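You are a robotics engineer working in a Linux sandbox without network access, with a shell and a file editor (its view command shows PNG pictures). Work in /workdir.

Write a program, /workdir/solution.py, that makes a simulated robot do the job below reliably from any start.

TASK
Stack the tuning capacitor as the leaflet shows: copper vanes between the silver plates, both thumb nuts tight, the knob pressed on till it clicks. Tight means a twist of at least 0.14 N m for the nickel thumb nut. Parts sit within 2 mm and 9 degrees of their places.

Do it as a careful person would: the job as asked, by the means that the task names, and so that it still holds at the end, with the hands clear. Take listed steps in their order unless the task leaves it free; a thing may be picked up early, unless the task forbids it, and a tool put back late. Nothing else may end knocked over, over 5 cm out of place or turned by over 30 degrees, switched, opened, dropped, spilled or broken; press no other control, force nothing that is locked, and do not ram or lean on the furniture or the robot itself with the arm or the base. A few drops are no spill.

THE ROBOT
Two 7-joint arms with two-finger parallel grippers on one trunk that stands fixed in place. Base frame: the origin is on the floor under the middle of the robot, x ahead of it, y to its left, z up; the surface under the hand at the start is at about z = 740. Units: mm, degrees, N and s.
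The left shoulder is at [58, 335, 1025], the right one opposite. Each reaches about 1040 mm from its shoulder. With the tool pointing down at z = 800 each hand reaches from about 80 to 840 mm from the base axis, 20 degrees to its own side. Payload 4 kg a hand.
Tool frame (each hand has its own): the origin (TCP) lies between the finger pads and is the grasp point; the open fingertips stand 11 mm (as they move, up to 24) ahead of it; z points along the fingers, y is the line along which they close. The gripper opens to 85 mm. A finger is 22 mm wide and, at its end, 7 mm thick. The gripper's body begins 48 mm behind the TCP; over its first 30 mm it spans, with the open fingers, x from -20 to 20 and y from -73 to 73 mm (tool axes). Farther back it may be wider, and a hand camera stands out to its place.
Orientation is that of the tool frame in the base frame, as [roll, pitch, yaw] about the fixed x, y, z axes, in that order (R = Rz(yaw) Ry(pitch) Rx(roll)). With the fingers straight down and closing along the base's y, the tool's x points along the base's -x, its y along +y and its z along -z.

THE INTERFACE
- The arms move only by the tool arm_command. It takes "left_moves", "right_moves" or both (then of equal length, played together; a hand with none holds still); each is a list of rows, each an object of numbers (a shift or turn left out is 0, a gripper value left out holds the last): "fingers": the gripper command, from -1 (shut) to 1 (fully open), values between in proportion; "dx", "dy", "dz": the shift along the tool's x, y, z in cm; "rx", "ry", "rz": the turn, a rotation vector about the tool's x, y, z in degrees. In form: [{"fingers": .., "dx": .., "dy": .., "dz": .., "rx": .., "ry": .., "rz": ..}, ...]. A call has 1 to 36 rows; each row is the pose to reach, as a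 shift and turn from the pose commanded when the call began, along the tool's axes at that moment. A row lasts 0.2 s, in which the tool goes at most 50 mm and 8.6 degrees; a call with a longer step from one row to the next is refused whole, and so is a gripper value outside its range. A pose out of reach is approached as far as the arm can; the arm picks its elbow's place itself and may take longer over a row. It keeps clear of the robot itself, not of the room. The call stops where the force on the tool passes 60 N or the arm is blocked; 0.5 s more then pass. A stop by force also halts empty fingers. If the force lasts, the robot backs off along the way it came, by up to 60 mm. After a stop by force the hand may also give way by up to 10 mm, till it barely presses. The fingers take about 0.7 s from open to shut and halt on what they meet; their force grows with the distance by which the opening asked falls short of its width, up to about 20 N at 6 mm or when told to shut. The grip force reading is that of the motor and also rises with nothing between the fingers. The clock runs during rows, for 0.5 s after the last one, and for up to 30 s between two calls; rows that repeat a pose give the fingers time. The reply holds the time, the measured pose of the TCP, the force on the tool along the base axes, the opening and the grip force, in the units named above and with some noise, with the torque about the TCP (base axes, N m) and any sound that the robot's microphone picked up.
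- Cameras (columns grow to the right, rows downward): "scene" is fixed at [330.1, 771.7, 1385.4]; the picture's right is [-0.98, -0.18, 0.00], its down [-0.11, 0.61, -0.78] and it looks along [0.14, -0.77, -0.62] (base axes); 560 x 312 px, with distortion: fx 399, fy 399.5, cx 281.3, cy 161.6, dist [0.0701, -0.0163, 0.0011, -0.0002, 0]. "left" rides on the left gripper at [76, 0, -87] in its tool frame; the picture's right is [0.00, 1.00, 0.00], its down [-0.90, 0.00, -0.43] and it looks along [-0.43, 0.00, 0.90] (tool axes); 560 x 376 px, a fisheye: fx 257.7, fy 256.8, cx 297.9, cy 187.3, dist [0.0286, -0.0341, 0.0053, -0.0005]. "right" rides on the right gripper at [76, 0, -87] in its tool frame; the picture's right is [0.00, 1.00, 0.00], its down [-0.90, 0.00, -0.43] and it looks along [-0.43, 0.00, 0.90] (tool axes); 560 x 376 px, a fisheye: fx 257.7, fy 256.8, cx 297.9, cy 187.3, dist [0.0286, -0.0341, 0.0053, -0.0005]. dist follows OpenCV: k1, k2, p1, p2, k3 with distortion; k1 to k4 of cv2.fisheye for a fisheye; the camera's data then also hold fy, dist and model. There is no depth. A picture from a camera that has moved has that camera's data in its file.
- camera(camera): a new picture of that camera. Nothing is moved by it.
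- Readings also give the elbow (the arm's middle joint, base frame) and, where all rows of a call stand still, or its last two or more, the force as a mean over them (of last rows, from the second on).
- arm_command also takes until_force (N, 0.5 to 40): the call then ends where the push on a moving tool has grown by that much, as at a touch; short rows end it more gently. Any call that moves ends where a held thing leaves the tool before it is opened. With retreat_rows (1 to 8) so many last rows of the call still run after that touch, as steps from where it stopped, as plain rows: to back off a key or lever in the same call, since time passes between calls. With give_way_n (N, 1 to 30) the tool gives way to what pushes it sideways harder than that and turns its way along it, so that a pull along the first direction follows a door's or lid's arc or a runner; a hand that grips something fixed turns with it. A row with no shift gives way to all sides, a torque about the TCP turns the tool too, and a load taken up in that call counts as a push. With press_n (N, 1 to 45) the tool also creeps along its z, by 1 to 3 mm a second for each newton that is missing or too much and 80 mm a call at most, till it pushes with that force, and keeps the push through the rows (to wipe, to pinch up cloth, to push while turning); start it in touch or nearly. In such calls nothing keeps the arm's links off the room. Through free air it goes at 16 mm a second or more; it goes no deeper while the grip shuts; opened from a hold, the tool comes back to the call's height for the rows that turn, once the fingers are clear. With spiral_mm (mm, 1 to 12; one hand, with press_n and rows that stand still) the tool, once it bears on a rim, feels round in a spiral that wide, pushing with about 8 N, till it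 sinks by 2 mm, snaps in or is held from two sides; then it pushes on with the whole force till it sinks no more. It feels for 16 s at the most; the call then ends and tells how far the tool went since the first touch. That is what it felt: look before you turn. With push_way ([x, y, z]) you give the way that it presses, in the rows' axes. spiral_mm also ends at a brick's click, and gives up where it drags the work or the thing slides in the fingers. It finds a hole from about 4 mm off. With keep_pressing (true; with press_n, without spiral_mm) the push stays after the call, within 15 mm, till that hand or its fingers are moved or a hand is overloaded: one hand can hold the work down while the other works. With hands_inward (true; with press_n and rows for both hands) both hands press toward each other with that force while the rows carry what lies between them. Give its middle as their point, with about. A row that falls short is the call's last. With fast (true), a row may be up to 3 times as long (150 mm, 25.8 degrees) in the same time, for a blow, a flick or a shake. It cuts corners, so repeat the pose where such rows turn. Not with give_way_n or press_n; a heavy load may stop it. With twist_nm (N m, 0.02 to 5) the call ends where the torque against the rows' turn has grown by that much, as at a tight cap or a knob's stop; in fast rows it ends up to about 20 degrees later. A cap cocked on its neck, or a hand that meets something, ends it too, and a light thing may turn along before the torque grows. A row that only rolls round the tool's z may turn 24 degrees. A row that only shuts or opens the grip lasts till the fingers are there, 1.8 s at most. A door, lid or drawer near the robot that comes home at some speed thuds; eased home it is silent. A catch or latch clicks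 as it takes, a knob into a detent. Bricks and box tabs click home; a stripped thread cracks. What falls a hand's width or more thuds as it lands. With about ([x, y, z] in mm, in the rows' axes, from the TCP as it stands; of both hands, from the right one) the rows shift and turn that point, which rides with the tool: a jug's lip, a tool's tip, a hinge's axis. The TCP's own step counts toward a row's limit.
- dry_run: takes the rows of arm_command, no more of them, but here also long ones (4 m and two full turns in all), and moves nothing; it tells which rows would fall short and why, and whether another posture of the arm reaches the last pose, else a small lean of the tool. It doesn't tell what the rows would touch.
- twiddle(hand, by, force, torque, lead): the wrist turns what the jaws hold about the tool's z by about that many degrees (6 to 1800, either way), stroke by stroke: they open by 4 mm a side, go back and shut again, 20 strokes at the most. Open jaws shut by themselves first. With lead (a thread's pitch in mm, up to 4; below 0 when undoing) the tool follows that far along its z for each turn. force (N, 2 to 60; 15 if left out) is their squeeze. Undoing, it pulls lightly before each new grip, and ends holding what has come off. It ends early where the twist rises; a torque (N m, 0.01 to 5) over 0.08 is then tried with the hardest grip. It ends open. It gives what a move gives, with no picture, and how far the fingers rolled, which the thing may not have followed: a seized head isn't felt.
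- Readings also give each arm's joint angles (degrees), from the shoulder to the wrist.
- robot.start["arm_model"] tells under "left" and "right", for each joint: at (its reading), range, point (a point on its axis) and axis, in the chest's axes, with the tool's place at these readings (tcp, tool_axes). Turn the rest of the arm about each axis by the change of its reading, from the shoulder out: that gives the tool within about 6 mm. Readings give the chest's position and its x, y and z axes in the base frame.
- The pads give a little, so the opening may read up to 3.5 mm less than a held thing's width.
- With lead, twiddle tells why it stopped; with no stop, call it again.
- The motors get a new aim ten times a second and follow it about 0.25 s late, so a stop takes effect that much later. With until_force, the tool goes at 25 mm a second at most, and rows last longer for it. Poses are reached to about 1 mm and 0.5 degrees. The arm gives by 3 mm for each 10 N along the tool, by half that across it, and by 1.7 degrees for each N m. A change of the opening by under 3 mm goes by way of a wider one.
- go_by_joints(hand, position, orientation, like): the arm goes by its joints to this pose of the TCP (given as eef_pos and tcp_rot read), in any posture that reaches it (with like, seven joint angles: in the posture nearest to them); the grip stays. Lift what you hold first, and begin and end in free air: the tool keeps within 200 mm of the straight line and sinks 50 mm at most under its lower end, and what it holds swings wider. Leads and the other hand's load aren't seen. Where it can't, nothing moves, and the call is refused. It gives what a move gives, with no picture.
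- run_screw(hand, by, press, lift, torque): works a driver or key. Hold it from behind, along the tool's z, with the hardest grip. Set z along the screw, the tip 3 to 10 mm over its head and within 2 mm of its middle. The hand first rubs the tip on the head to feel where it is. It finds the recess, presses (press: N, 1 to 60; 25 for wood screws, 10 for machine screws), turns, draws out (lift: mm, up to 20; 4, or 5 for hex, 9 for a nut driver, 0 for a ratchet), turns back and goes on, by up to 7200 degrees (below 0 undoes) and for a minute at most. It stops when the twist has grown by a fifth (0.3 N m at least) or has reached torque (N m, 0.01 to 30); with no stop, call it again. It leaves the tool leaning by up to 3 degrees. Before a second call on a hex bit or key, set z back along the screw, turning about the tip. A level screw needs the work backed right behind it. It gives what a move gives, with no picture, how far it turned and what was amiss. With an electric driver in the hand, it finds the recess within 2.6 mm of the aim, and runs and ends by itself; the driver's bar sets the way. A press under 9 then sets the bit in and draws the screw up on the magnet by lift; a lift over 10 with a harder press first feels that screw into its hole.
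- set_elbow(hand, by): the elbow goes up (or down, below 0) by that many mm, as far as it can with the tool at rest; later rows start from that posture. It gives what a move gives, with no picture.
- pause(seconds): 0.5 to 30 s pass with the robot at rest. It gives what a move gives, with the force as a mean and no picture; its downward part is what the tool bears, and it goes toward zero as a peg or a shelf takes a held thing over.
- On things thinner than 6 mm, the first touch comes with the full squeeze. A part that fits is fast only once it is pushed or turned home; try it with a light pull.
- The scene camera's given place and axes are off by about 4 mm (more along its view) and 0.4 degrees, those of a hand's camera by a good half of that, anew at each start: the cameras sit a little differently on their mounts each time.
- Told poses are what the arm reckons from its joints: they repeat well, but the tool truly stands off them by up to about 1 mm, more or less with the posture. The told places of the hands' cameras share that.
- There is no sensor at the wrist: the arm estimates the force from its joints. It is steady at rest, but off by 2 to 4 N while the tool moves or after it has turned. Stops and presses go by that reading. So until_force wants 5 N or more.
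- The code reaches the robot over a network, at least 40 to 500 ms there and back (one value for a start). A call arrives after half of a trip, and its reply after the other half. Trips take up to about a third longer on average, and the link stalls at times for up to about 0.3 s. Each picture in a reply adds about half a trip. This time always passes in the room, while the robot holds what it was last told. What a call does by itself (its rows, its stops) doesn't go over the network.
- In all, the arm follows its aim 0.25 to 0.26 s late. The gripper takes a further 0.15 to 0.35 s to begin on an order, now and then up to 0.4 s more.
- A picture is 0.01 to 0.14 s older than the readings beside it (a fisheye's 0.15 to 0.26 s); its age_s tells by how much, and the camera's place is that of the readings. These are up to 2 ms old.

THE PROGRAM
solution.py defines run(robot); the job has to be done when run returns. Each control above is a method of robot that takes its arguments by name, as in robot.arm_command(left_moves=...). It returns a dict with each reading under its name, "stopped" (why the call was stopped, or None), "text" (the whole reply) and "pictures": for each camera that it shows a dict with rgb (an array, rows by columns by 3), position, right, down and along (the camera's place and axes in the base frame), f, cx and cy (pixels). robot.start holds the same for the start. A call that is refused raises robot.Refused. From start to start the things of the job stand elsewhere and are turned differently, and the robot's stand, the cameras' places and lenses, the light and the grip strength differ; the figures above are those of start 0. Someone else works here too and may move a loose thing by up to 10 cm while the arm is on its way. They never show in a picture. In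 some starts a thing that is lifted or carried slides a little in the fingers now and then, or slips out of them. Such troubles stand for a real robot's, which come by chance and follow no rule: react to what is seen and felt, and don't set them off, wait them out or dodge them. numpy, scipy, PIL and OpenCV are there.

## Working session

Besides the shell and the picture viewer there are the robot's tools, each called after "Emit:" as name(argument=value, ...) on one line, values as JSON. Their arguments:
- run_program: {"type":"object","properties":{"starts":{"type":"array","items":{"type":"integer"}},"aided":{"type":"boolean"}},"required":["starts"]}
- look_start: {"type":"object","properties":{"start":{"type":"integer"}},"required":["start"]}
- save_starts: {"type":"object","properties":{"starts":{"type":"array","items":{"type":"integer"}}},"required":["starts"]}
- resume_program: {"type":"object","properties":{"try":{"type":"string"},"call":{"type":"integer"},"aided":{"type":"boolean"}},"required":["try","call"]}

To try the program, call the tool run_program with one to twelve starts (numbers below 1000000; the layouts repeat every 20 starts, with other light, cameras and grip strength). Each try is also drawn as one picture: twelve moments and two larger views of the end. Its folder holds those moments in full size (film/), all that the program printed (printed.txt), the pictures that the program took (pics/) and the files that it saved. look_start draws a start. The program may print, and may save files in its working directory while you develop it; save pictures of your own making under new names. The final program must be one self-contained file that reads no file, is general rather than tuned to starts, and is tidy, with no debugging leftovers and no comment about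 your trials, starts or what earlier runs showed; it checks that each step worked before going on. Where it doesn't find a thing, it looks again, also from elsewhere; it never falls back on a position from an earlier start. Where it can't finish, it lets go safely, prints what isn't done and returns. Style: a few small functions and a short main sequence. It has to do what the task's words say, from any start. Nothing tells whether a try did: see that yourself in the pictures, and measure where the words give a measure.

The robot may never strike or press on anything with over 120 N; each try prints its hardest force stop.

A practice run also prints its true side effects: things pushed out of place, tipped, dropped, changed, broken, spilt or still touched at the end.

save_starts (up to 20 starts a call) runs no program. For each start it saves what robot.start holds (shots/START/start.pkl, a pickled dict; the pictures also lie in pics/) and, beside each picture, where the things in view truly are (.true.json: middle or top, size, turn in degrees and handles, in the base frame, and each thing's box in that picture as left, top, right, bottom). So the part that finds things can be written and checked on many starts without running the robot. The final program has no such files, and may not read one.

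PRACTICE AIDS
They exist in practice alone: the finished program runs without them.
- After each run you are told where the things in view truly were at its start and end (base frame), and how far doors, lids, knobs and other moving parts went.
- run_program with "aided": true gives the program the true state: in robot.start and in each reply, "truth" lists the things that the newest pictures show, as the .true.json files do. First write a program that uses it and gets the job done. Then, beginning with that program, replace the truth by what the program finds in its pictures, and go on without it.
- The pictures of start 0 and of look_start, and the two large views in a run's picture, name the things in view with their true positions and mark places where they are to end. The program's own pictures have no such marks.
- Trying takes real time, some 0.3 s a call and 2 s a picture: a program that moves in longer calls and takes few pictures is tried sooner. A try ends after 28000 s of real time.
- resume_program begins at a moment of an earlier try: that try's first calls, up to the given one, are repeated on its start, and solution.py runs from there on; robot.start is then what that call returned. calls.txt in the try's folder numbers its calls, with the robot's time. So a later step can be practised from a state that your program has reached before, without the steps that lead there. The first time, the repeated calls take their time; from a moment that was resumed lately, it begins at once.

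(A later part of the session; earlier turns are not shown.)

```bash
cd /workdir && ls && wc -l src/*.py && cat src/core.py src/vis.py
```

```text
base0.py
build.py
cams.pkl
dbg.py
dev.py
exp.py
expb.py
kin0.py
lg.py
lib0.py
old
old2
pics
reach.py
run2.py
run3.py
run4.py
runs
sc.pkl
shapefit.py
shots
solution.py
src
start0
t1.py
t10.py
t11.py
t12.py
t13.py
t14.py
t15.py
t16.py
t17.py
t18.py
t2.py
t3.py
t4.py
t5.py
t6.py
t7.py
t8.py
t9.py
v
vs.pkl
  159 src/chart.py
  182 src/core.py
   23 src/dbg.py
  327 src/job.py
   76 src/parts.py
  153 src/plan.py
  112 src/vis.py
 1032 total
"""Stacks a tuning capacitor: plates, spacers and vanes, then the top plate, two thumb nuts and the knob."""
from collections import Counter, namedtuple
from functools import lru_cache
from itertools import islice, product

import cv2
import numpy as np
from scipy.spatial.transform import Rotation


class Mishap(Exception):
    """A step did not go as planned."""


# ---------------------------------------------------------------- poses (mm, degrees)

UP = np.array([0.0, 0.0, 1.0])
inv = np.linalg.inv


def turn(axis, degrees):
    return Rotation.from_euler(axis, degrees, degrees=True).as_matrix()


def pose(place=(0, 0, 0), axes=np.eye(3)):
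    T = np.eye(4)
    T[:3, :3], T[:3, 3] = axes, place
    return T


def nudge(v):
    """The pose of a shift (mm) and a rotation vector (degrees)."""
    return pose(v[:3], Rotation.from_rotvec(v[3:6], degrees=True).as_matrix())


def twist(T):
    return np.r_[T[:3, 3], Rotation.from_matrix(T[:3, :3]).as_rotvec(degrees=True)]


def carry(T, points):
    return np.asarray(points, float) @ T[:3, :3].T + T[:3, 3]


def raised(T, by):
    return pose(by * UP) @ T


def at_height(T, z):
    return raised(T, z - T[2, 3])


def yaw_of(T):
    return np.degrees(np.arctan2(T[1, 0], T[0, 0]))


def tilt_of(T):
    return np.degrees(np.arccos(min(abs(T[2, 2]), 1)))


def turned(T, yaw):
    return T @ pose(axes=turn('z', yaw))


# ---------------------------------------------------------------- the robot

def downward(heading, lean=0.0):
    """Tool axes for fingers that point down, the hand camera looking along the heading."""
    return turn('z', heading) @ turn('y', 180 - lean)


def fingertips(width):
    """How far the fingertips stand ahead of the TCP at an opening."""
    return np.sqrt(57.5 ** 2 - (width / 2 - 5.5) ** 2) - 33.3


def finger_blocks(width):
    """The fingers as blocks in the tool frame: half size along x, span along y, span along z."""
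    y, z = width / 2, fingertips(width)
    return [(11, (y, y + 7), (z - 38, z)), (10, (y + 6, y + 13), (z - 38, z - 6)),
            (14, (y, y + 27), (z - 46, z - 37)), (14, (y, y + 31), (z - 56, z - 45)), (20, (y, y / 2 + 49), (z - 72, z - 52))]


class View:
    """A hand camera's picture, with the camera's pose."""

    def __init__(self, picture, tool, width, mount):
        self.lens, self.tool, self.width = picture, tool, width
        self.rgb = picture['rgb'].astype(np.float32)
        axes = Rotation.from_matrix(np.c_[picture['right'], picture['down'], picture['along']]).as_matrix()
        self.told = pose(picture['position'], axes)
        self.camera = self.told @ mount
        self.open = np.zeros(self.rgb.shape[:2], np.uint8)
        cv2.circle(self.open, (int(picture['cx']), int(picture['cy'])), 278, 1, -1)
        cv2.rectangle(self.open, (0, 0), self.open.shape[::-1], 0, 8)
        self.open[325:] = 0
        for half, ys, zs in finger_blocks(width):
            for side in (1, -1):
                corners = [(x, side * y, z) for x in (-half, 0, half) for y in ys for z in np.linspace(*zs, 3)]
                hull = cv2.convexHull(self.project(carry(tool, corners)).round().astype(np.int32))
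                cv2.fillConvexPoly(self.open, hull, 0)
                cv2.polylines(self.open, [hull], True, 0, 3)

    def project(self, points, camera=None):
        q = carry(inv(self.camera if camera is None else camera), points)
        r = np.hypot(q[..., 0], q[..., 1]) + 1e-9
        a = np.arctan2(r, q[..., 2])
        a = np.where(a < 1.4, a * np.polyval([*self.lens['dist'][::-1], 1], a * a), 9) / r
        return np.stack([self.lens['cx'] + self.lens['f'] * a * q[..., 0],
                         self.lens['cy'] + self.lens['fy'] * a * q[..., 1]], -1)

    def clear(self, pixels):
        """Which pixels show the room, not the picture's border or the gripper."""
        u, v = np.clip(np.nan_to_num(pixels), 0, np.array(self.open.shape[::-1]) - 1).astype(int).T
        return self.open[v, u].T > 0

    def sample(self, pixels, image=None):
        return cv2.remap(self.rgb if image is None else image, pixels.astype(np.float32), None, cv2.INTER_CUBIC)


class Arm:
    UPPER, FORE, HAND = 420.8, 314.3, 309.6

    def __init__(self, robot, side):
        self.robot, self.side = robot, side
        self.sign = 1 if side == 'left' else -1
        self.shoulder = np.array([60.0, 330.0 * self.sign, 1025.0])
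        self.mount = np.eye(4)
        self.park = pose([380, 480 * self.sign, 1080], downward(-90 * self.sign))
        self.calibrated = self.clicked = False
        self.read(robot.start)

    def read(self, reply, aim=None):
        self.reply, self.stopped = reply, reply.get('stopped')
        self.clicked |= 'snap' in str(reply.get('heard'))
        self.tool = pose(reply[self.side + '_eef_pos'], turn('xyz', reply[self.side + '_tcp_rot']))
        self.width = reply[self.side + '_width']
        self.force = np.array(reply[self.side + '_ft_force'])  # dev
        kept = aim is not None and not self.stopped and np.abs(twist(inv(aim) @ self.tool)).max() < 2
        self.aim = aim if kept else self.tool
        trace(self)  # dev
        return reply

    def posture(self, T):
        """Elbow-up joint angles for a tool pose, or None where it is out of easy reach."""
        w = T[:3, 3] - self.HAND * T[:3, 2] - self.shoulder
        span = np.linalg.norm(w)
        if not 262 < span < 728:
            return None
        azimuth = np.degrees(np.arctan2(w[1], w[0]))
        elbow = np.degrees(np.arccos((span ** 2 - self.UPPER ** 2 - self.FORE ** 2) / (2 * self.UPPER * self.FORE)))
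        upper = np.degrees(np.arccos(w[2] / span) - np.arcsin(self.FORE * np.sin(np.radians(elbow)) / span))
        M = turn('yz', [upper + elbow, azimuth]).T @ T[:3, :3]
        a, b, c = np.degrees([np.arctan2(M[1, 2], M[0, 2]), np.arccos(min(M[2, 2], 1)), np.arctan2(-M[2, 1], M[2, 0])])
        q = np.array([-azimuth * self.sign, upper, 0, elbow, a * self.sign, b, c * self.sign])
        return q if abs(a) < 80 and 12 < b < 112 and abs(c) < 168 else None

    def travel(self, T):
        like = self.posture(T)
        if like is None:
            raise Mishap('a place is out of reach')
        angles = Rotation.from_matrix(T[:3, :3]).as_euler('xyz', degrees=True)
        self.read(self.robot.go_by_joints(hand=self.side, position=T[:3, 3].tolist(), orientation=angles.tolist(),
                                          like=like.tolist()), T)

    def move(self, T, step=30.0, rest=0, **options):
        """A straight move to a tool pose, step mm a row."""
        v = twist(inv(self.aim) @ T)
        n = int(np.clip(np.ceil(max(np.linalg.norm(v[:3]) / step, np.linalg.norm(v[3:]) / 8)), 1, 36 - rest))
        shares = [(i + 1) / n for i in range(n)] + [1] * rest
        rows = [dict(zip(('dx', 'dy', 'dz', 'rx', 'ry', 'rz'), (s * v / [10, 10, 10, 1, 1, 1]).tolist())) for s in shares]
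        return self.read(self.robot.arm_command(**{self.side + '_moves': rows}, **options), T)

    def fingers(self, *widths):
        rows = [{'fingers': float(np.clip(w / 42.5 - 1, -1, 1))} for w in widths]
        return self.read(self.robot.arm_command(**{self.side + '_moves': rows}), self.aim)

    def look(self):
        reply = self.robot.camera(camera=self.side)
        if self.side + '_eef_pos' in reply:
            self.read(reply, self.aim)
        keep(View(reply['pictures'][self.side], self.tool, self.width, self.mount))  # dev
        return View(reply['pictures'][self.side], self.tool, self.width, self.mount)


# ---------------------------------------------------------------- edge models and their fit to pictures

ANY, LIGHT, DARK = (0, 0, 0), (0.58, 0.58, 0.58), (-0.58, -0.58, -0.58)
WARM, BLUE = (0.6, 0.2, -0.77), (-0.77, 0, 0.64)
ALWAYS, NEAR, FAR = 0, 1, -1
WIDE, NARROW = (6, 5, 4, 3, 2, 1.5), (3, 2, 1.5, 1.5)


def rim(corners, z, tone=ANY, seen=ALWAYS, bulge=0.0, pitch=2.0, trim=0.0):
    """Edge samples along a level, anticlockwise outline: point, tangent, tone, side seen from, bulge."""
    rows = []
    for a, b in zip(np.array(corners, float), np.roll(corners, -1, 0)):
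        length = np.linalg.norm(b - a)
        n, t = max(1, round((length - 2 * trim) / pitch)), (b - a) / length
        rows += [[*(a + t * (trim + (length - 2 * trim) * (i + 0.5) / n)), z, *t, 0, *tone, seen, bulge] for i in range(n)]
    return np.array(rows)


def circle(radius, centre=(0, 0), n=None, start=0, end=360):
    a = np.radians(np.linspace(start, end, n or max(16, int(radius * 4)), endpoint=end - start < 360))
    return np.array(centre) + radius * np.c_[np.cos(a), np.sin(a)]


def ring(radius, z, centre=(0, 0), tone=ANY, seen=ALWAYS):
    n = max(16, int(radius * 4))
    return rim(circle(radius / np.cos(np.pi / n), centre, n), z, tone, seen)


def post(radius, low, high, centre=(0, 0), tone=ANY):
    """Edge samples along both flanks of an upright cylinder."""
    heights = np.arange(low + 0.75, high, 1.5)
    return np.array([[*centre, z, 0, 0, way, *tone, ALWAYS, radius] for z in heights for way in (1, -1)])


def box(x, y, centre=(0, 0)):
    return np.array([(x, -y), (x, y), (-x, y), (-x, -y)]) + centre


def find_edges(view, model, T, reach):
    """For each visible sample the nearest strong edge across it: (samples, normals, edge pixels, contrast)."""
    points, tangents = carry(T, model[:, :3]), model[:, 3:6] @ T[:3, :3].T
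    sight = view.camera[:3, 3] - points
    distance = np.linalg.norm(sight, axis=1)
    facing = np.sum(np.cross(tangents, T[:3, 2]) * sight, 1) / distance
    pixels = view.project(points)
    along = view.project(points + 0.1 * tangents) - pixels
    length = np.linalg.norm(along, axis=1) + 1e-9
    along /= length[:, None]
    normal = np.c_[-along[:, 1], along[:, 0]]
    sideways = np.cross(tangents, sight)
    sideways /= np.linalg.norm(sideways, axis=1)[:, None] + 1e-9
    points = points + model[:, 10:11] * sideways
    pixels = view.project(points)
    ok = view.clear(pixels) & (facing * model[:, 9] >= 0) & (length * distance > 0.02 * view.lens['f'])
    if not ok.any():
        return np.zeros((0, 3)), np.zeros((0, 2)), np.zeros((0, 2)), np.zeros(0), ok
    points, pixels, along, normal, tone = points[ok], pixels[ok], along[ok], normal[ok], model[ok, 6:9]
    steps = np.arange(-reach - 1.0, reach + 1.01, 0.5)
    line = pixels[:, None] + steps[:, None] * normal[:, None]
    profile = sum(view.sample(line + s * along[:, None]) for s in (-0.8, 0, 0.8)) / 3
    slope = profile[:, :-2] - profile[:, 2:]
    strength = np.where(tone.any(1)[:, None], np.sum(slope * tone[:, None], 2), np.linalg.norm(slope, axis=2))
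    before, here, after = strength[:, :-2], strength[:, 1:-1], strength[:, 2:]
    score = np.where((here >= before) & (here > after), here, 0) * np.exp(-0.7 * (steps[2:-2] / reach) ** 2)
    i, best = np.arange(len(score)), score.argmax(1)
    before, here, after = before[i, best], here[i, best], after[i, best]
    offset = steps[2:-2][best] + 0.25 * (after - before) / np.maximum(2 * here - before - after, 1e-3)
    contrast = np.where(score[i, best] > 0, here, 0)
    return carry(inv(T), points), normal, pixels + np.clip(offset, -reach, reach)[:, None] * normal, contrast, ok


def fit(model, views, T, spread, held=False, mount_spread=None, reaches=NARROW):
    """Refine a thing's pose on the edges in the views; a held thing's pose is relative to the tool.

    spread: how far the pose may be off along and about the thing's own axes (mm, degrees).
    Returns the pose, the share of its edges that are there and, with mount_spread, the camera's offset.
    """
    prior = np.maximum(np.r_[spread, np.zeros(6) if mount_spread is None else mount_spread], 1e-4)
    free, x = np.flatnonzero(prior > 1e-3), np.zeros(12)
    cameras = [view.camera for view in views]
    if not views:
        return T, 0.0

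    def placed(view, x):
        return (view.tool if held else np.eye(4)) @ T @ nudge(x[:6])

    def misfit(x, edges):
        return np.concatenate([np.sum(normal * (view.project(carry(placed(view, x), points), camera @ nudge(x[6:])) - found), 1)
                               for view, camera, (points, normal, found, *_) in zip(views, cameras, edges)])

    for reach in reaches:
        for view, camera in zip(views, cameras):
            view.camera = camera @ nudge(x[6:])
        edges = [find_edges(view, model, placed(view, x), reach) for view in views]
        contrast = np.concatenate([e[3] for e in edges])
        if len(contrast) < 8:
            return T, 0.0
        trust = np.clip((contrast - 4) / 16, 0, 1)
        r = misfit(x, edges)
        J = np.array([misfit(x + 0.01 * np.eye(12)[k], edges) - r for k in free]).T / 0.01
        step = np.zeros(len(free))
        for _ in range(6):
            w = trust / (1 + ((r + J @ step) / (0.35 * reach)) ** 2) ** 2
            step = -np.linalg.solve(J.T @ (J * w[:, None]) + np.diag(prior[free] ** -2),
                                    J.T @ (w * r) + x[free] / prior[free] ** 2)
        x[free] += step
    share = float(np.mean((np.abs(r + J @ step) < 0.9) * np.clip((contrast - 4) / 6, 0, 1)))
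    for view, camera in zip(views, cameras):
        view.camera = camera @ nudge(x[6:])
    return T @ nudge(x[:6]), share
```

```bash
cd /workdir && cat src/parts.py src/chart.py
```

```text
# ---------------------------------------------------------------- the kit (x runs from the shaft to the rods)

TABLE, MAT, RAIL = 740.0, 751.0, 760.4
RODS, SHAFT, ROD_TOP, SHAFT_TOP, BASE_TOP = [(15, 45), (15, -45)], (-13, 0), 100.5, 103.0, 21.3
ALL_ROUND = range(0, 360, 15)

Hold = namedtuple('Hold', 'x ys top deepest width headings')
Part = namedtuple('Part', 'kind pose')


def mirrored(half):
    return np.array([(x, -y) for x, y in half[::-1]] + half, float)


class Kind:
    """A kind of part: its body as (outline, height) pairs, its edges, the height of the plainest ones, and its holds."""

    def __init__(self, name, solids, edges, level, holds=(), round_=False):
        self.name, self.solids, self.edges, self.level = name, solids, np.vstack(edges), level
        self.holds, self.round = holds, round_
        self.outline = solids[0][0]
        self.radius = np.linalg.norm(self.outline, axis=1).max()


MAT_OUTLINE = box(164.7, 280)
MAT_EDGES = rim(MAT_OUTLINE, 0, BLUE, pitch=6, trim=4)
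COLLARS = [(RODS[0], 6.9, 31.8), (RODS[1], 6.9, 31.8), (SHAFT, 9.4, 37.8)]
COLLAR_EDGES = np.vstack([edges for c, r, z in COLLARS for edges in (
    ring(r, z + 0.7, c, WARM, FAR), ring(r, BASE_TOP, c, WARM, NEAR), post(r, 22, 31, c, WARM))])
FRAME = Kind('frame', [(box(53, 72), BASE_TOP), *[(circle(r, c), z) for c, r, z in COLLARS],
                       *[(circle(3, c), ROD_TOP) for c in RODS], (circle(3.5, SHAFT), SHAFT_TOP)],
             [rim(box(45.3, 64.3), 17.6, LIGHT, FAR, bulge=3.6, trim=3), rim(box(48.7, 67.6), 14.8, LIGHT, NEAR, trim=4),
              *[ring(2, ROD_TOP, c) for c in RODS], ring(2, SHAFT_TOP, SHAFT),
              *[post(3, 87.5, 98.5, c) for c in (*RODS, SHAFT)]], 15)

PLATE_OUTLINE = mirrored([(20.1, 36.1), (6.2, 53.1), (-16, 53.1)])
PLATE = Kind('silver plate', [(PLATE_OUTLINE, 1.5)],
             [rim(PLATE_OUTLINE, 1.5, trim=1), ring(3.1, 1.5, (0, 45)), ring(3.1, 1.5, (0, -45))], 1.5,
             [Hold(2, (0, 4, -4, 8, -8, 14, -14, 23, -23, 26, -26), 1.5, -6.5, 36, (90, -90))])

VANE_OUTLINE = np.vstack([circle(42.1, n=25, start=-90, end=90), [(-9.1, 8), (-9.1, -8)]])
VANE = Kind('copper vane', [(VANE_OUTLINE, 1.8), (circle(9.5), 11.5)],
            [rim(VANE_OUTLINE, 1.8, pitch=2.5), ring(9.5, 11.9), rim(box(3.1, 3.1), 11.9, DARK, pitch=1, trim=0.7)], 1.8,
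            [Hold(0, (0,), 11.9, 3, 19, ALL_ROUND)])

TOP_OUTLINE = mirrored([(10.1, 54.9), (-13.8, 54.9), (-40.8, 13)])
TOP = Kind('top plate', [(TOP_OUTLINE, 6), (circle(8.1, (-28, 0)), 13)],
           [rim(TOP_OUTLINE, 6, seen=FAR, trim=1), rim(TOP_OUTLINE, 0, seen=NEAR, trim=1), ring(3.4, 6, (0, 45)),
            ring(3.4, 6, (0, -45)), ring(8.1, 13, (-28, 0), WARM), ring(3.2, 13, (-28, 0), DARK)], 6,
           [Hold(-15.4, (0, 6, -6, 12, -12), 6, -6.5, 51, (90, -90)), Hold(-28, (0,), 13, 6.8, 16.2, ALL_ROUND)])

SPACER = Kind('spacer', [(circle(6.6), 10)],
              [ring(6.6, 10), ring(3.7, 10, tone=DARK), ring(6.3, 0, seen=NEAR), post(6.4, 1, 9)], 10,
              [Hold(0, (0,), 10, 1, 13, ALL_ROUND)], True)
LYING = Kind('spacer', [(box(5.2, 6.6), 13)],
             [[x, 0, 6.5, way, 0, 0, *WARM, ALWAYS, 6.5] for x in np.linspace(-4, 4, 7) for way in (1, -1)]
             + [[5.1 * way, 6.5 * s, 6.5 + 6.5 * c, 0, way * c, -way * s, *WARM, ALWAYS, 0]
                for c, s in circle(1, n=9, start=-55, end=55) for way in (1, -1)], 10,
             [Hold(0, (0,), 6.5, 1, 13, (0, 180)), Hold(0, (0,), 11, 1, 11, (90, -90)), Hold(0, (0,), 4, 1, 14, ALL_ROUND)])
NUT = Kind('thumb nut', [(circle(11.5), 13.5)], [ring(10.95, 13.5), ring(3.03, 13.5, tone=DARK), ring(10.7, 0, seen=NEAR)],
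           13.5, [Hold(0, (0,), 13.5, 2.5, 22, ALL_ROUND)], True)
KNOB = Kind('knob', [(circle(21), 5), (circle(15), 19)], [ring(20.9, 0.3, tone=DARK), ring(14.7, 17.8)], 8,
            [Hold(0, (0,), 18, 6, 30, ALL_ROUND)], True)


def leaflet():
    """The parts in the leaflet's order, each with its seat on the frame."""
    for layer in range(4):
        z = 31.8 + 11.5 * layer
        yield Part(PLATE, pose([15, 0, z]))
        yield from (Part(SPACER, pose([*rod, z + 1.5])) for rod in RODS)
        yield Part(VANE, pose([*SHAFT, z + 6])) if layer < 3 else Part(TOP, pose([15, 0, z + 11.5]))
    yield from (Part(NUT, pose([*rod, 83.8])) for rod in RODS)
    yield Part(KNOB, pose([*SHAFT, 91.3]))


# ---------------------------------------------------------------- finding the things

class Chart:
    """A square of the bench as seen from straight above, blended from the views that look down on it most steeply."""

    def __init__(self, views, centre, half, z, cell=1.0, mat=None):
        self.cell, self.corner = cell, np.array(centre[:2], float) - half
        steps = np.arange(0, 2 * half + cell / 2, cell)
        self.places = self.corner + np.stack(np.meshgrid(steps, steps, indexing='ij'), -1)
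        self.off_mat = np.zeros(self.places.shape[:2]) if mat is None else beyond(MAT_OUTLINE, mat, self.places)
        self.points = points = np.dstack([self.places, z - (MAT - TABLE) * (self.off_mat > 1)])
        total, colour = 1e-12, 0
        for view in views:
            pixels = view.project(points)
            sight = view.camera[:3, 3] - points
            weight = view.clear(pixels) * (sight[..., 2] / np.linalg.norm(sight, axis=2)) ** 16
            total, colour = total + weight, colour + weight[..., None] * view.sample(pixels)
        self.seen = total > 1e-6
        self.rgb = np.maximum(colour / total[..., None], 0)
        self.blue = (self.rgb[..., 2] - self.rgb[..., 0]) / (self.rgb.sum(2) + 30)

    def index(self, places):
        cells = np.round((np.asarray(places)[..., :2] - self.corner) / self.cell).astype(int)
        return tuple(np.moveaxis(np.clip(cells, 0, len(self.places) - 1), -1, 0))

    def grain(self, image):
        """For each cell the direction in which an image changes, as a complex number of twice that angle."""
        gx, gy = np.gradient(np.atleast_3d(cv2.GaussianBlur(image, (0, 0), 0.9)), axis=(0, 1))
        grain = np.sum((gx + 1j * gy) ** 2, 2)
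        return grain / (np.abs(grain) + 0.0016) * self.seen

    def brass(self):
        """How much each cell looks like the middle of a small brass thing."""
        warm = np.clip(-self.blue / 0.15 - 0.4, 0, 1)
        return cv2.GaussianBlur(warm, (0, 0), 3.5 / self.cell) - cv2.GaussianBlur(warm, (0, 0), 9 / self.cell)

    def search(self, edges, yaws, apart, bonus=0, image=None):
        """The poses at which the chart's edges run like the given ones, best first."""
        edges, grain = edges[edges[:, 5] == 0], self.grain(np.log(self.rgb + 40) if image is None else image)
        n = int(np.linalg.norm(edges[:, :2], axis=1).max() / self.cell) + 3
        score, best = np.zeros(grain.shape), np.zeros(grain.shape)
        for yaw in yaws:
            R, kernel = turn('z', yaw)[:2, :2], np.zeros((2 * n + 1, 2 * n + 1), complex)
            cells = np.round(edges[:, :2] @ R.T / self.cell).astype(int) + n
            np.add.at(kernel, tuple(cells.T), -(edges[:, 3:5] @ R.T @ [1, 1j]) ** 2 / len(edges))
            here = sum(cv2.filter2D(f(grain).astype(np.float32), -1, f(kernel).astype(np.float32)) for f in (np.real, np.imag))
            score, best = np.maximum(score, here), np.where(here > score, yaw, best)
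        score += bonus
        while score.max() > 0.4:
            cell = np.unravel_index(score.argmax(), score.shape)
            self.score = score[cell]  # dev
            yield pose(self.points[cell], turn('z', best[cell]))
            score[np.linalg.norm(self.places - self.places[cell], axis=2) < apart] = 0


def beyond(outline, T, places):
    """How far places lie outside a convex outline that stands at a pose (below 0: inside)."""
    corners = carry(T, np.c_[outline, np.zeros(len(outline))])[:, :2]
    sides = np.roll(corners, -1, 0) - corners
    normals = sides[:, ::-1] * (1, -1) / np.linalg.norm(sides, axis=1)[:, None]
    return np.max(places[..., :2] @ normals.T - np.sum(corners * normals, 1), -1)


def nearest(views, T, count=3):
    """The views that show a place from closest by."""
    shown = [view for view in views if view.clear(view.project(T[None, :3, 3]))[0]]
    return sorted(shown, key=lambda view: np.linalg.norm(view.camera[:3, 3] - T[:3, 3]))[:count]


def along_sight(view, T, z):
    """The pose at another height that shows at the same place in a view."""
    sight = T[:3, 3] - view.camera[:3, 3]
    return pose(sight * (z - T[2, 3]) / sight[2]) @ T


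def spread(kind, shift, rise=0.0, tilt=0.0):
    return [shift, shift, rise, tilt, tilt, 0 if kind.round else 3 * shift if kind is LYING else shift]


def best_of(fits):
    return max(fits, key=lambda fitted: fitted[1], default=(None, 0.0))


def colours(view, P, radius):
    return view.sample(view.project(carry(P, np.c_[circle(radius, n=12), np.full(12, SPACER.level)]))[None])[0]


def upright(view, P):
    """Whether a spacer shows its dark bore from above."""
    return colours(view, P, 1.5).mean() < 0.6 * np.percentile(colours(view, P, 5.2).mean(1), 30)


def brassy(view, P):
    """Whether there is brass all over a lying spacer's back."""
    rgb = colours(view, P, 4.2)
    log('     brassy', np.percentile((rgb[:, 0] - rgb[:, 2]) / (rgb.sum(1) + 30), 20))  # dev
    return np.percentile((rgb[:, 0] - rgb[:, 2]) / (rgb.sum(1) + 30), 20) > 0.12


def gleam(views, P):
    """The direction of the gleam that runs along a lying spacer."""
    patch = Chart(views, P[:2, 3], 3, P[2, 3] + 11, 0.5)
    gx, gy = np.gradient(patch.rgb.mean(2))
    return np.degrees(np.angle(np.sum((gx + 1j * gy) ** 2))) / 2 + 90


def examine(kind, views, guesses):
    """Fit a part from the best of some guesses, level or else askew: (part, share of its edges that are there)."""
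    P, share = best_of(fit(kind.edges, views, T, spread(kind, 4), reaches=WIDE) for T in guesses)
    if kind is SPACER and not (share > 0.62 and upright(views[0], P)):
        kind = LYING
        P, share = best_of(fit(kind.edges, views, pose(T[:3, 3], turn('z', gleam(views[:2], T))), spread(kind, 3), reaches=WIDE)
                           for T in guesses)
        share = (share + 0.3) * brassy(views[0], P)
    elif not kind.round and kind is not LYING:
        askew, better = fit(kind.edges, views, P, spread(kind, 4, 8, 10), reaches=WIDE)
        if better > share + 0.1:
            P, share = askew, better
    return Part(kind, P), share


def find_mat(views):
    chart = Chart(views, (550, 50), 600, MAT, 4)
    return next(chart.search(MAT_EDGES, range(-90, 90, 2), 30, image=2 * chart.blue), None)


def find_frame(views, mat, edges):
    guesses = Chart(views, mat[:2, 3], 360, MAT + FRAME.level, 2).search(FRAME.edges[FRAME.edges[:, 2] < 30], range(0, 180, 3), 40)
    guesses = [turned(at_height(T, MAT), yaw) for T in islice(guesses, 3) for yaw in (0, 180)]
    F, share = best_of(fit(edges, nearest(views, T, 4), T, [5, 5, 0, 0, 0, 3], reaches=WIDE) for T in guesses)
    log('frame', F is not None and twist(F), round(share, 2))  # dev
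    return F if share > 0.35 else None


def find_parts(views, mat, frame, wanted):
    """The loose parts on and round the mat, up to the wanted number of each kind."""
    parts = []
    for kind in (PLATE, TOP, VANE, KNOB, NUT, SPACER):
        if not wanted[kind]:
            continue
        chart = Chart(views, mat[:2, 3], 380, MAT + kind.level + 9 * (kind in (PLATE, TOP)), 1 if kind.radius < 15 else 2, mat)
        found = []
        yaws, bonus = [0] if kind.round else range(0, 360, 4), chart.brass() if kind is SPACER else 0
        for T in islice(chart.search(kind.edges, yaws, max(10, 0.9 * kind.radius), bonus), 60):
            off, near = beyond(MAT_OUTLINE, mat, T[:3, 3]), nearest(views, T)
            taken = kind.radius < 25 and any(beyond(k.outline, P, T[:3, 3]) < 2 for k, P in [(FRAME, frame), *parts])
            if off > 100 or not near or taken or beyond(FRAME.outline, frame, T[:3, 3]) < -25:
                continue
            levels = [RAIL] * (kind in (PLATE, TOP)) + [MAT] * int(off < 8) + [TABLE] * int(off > -8)
            part, share = examine(kind, near, [raised(along_sight(near[0], T, z + kind.level), -kind.level) for z in levels])
            log('  found', kind.name, part.kind is LYING, twist(part.pose), round(chart.score, 2), round(share, 2))  # dev
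            if share > 0.55:
                found.append(part)
            if len(found) == wanted[kind]:
                break
        parts += found
    return parts
```

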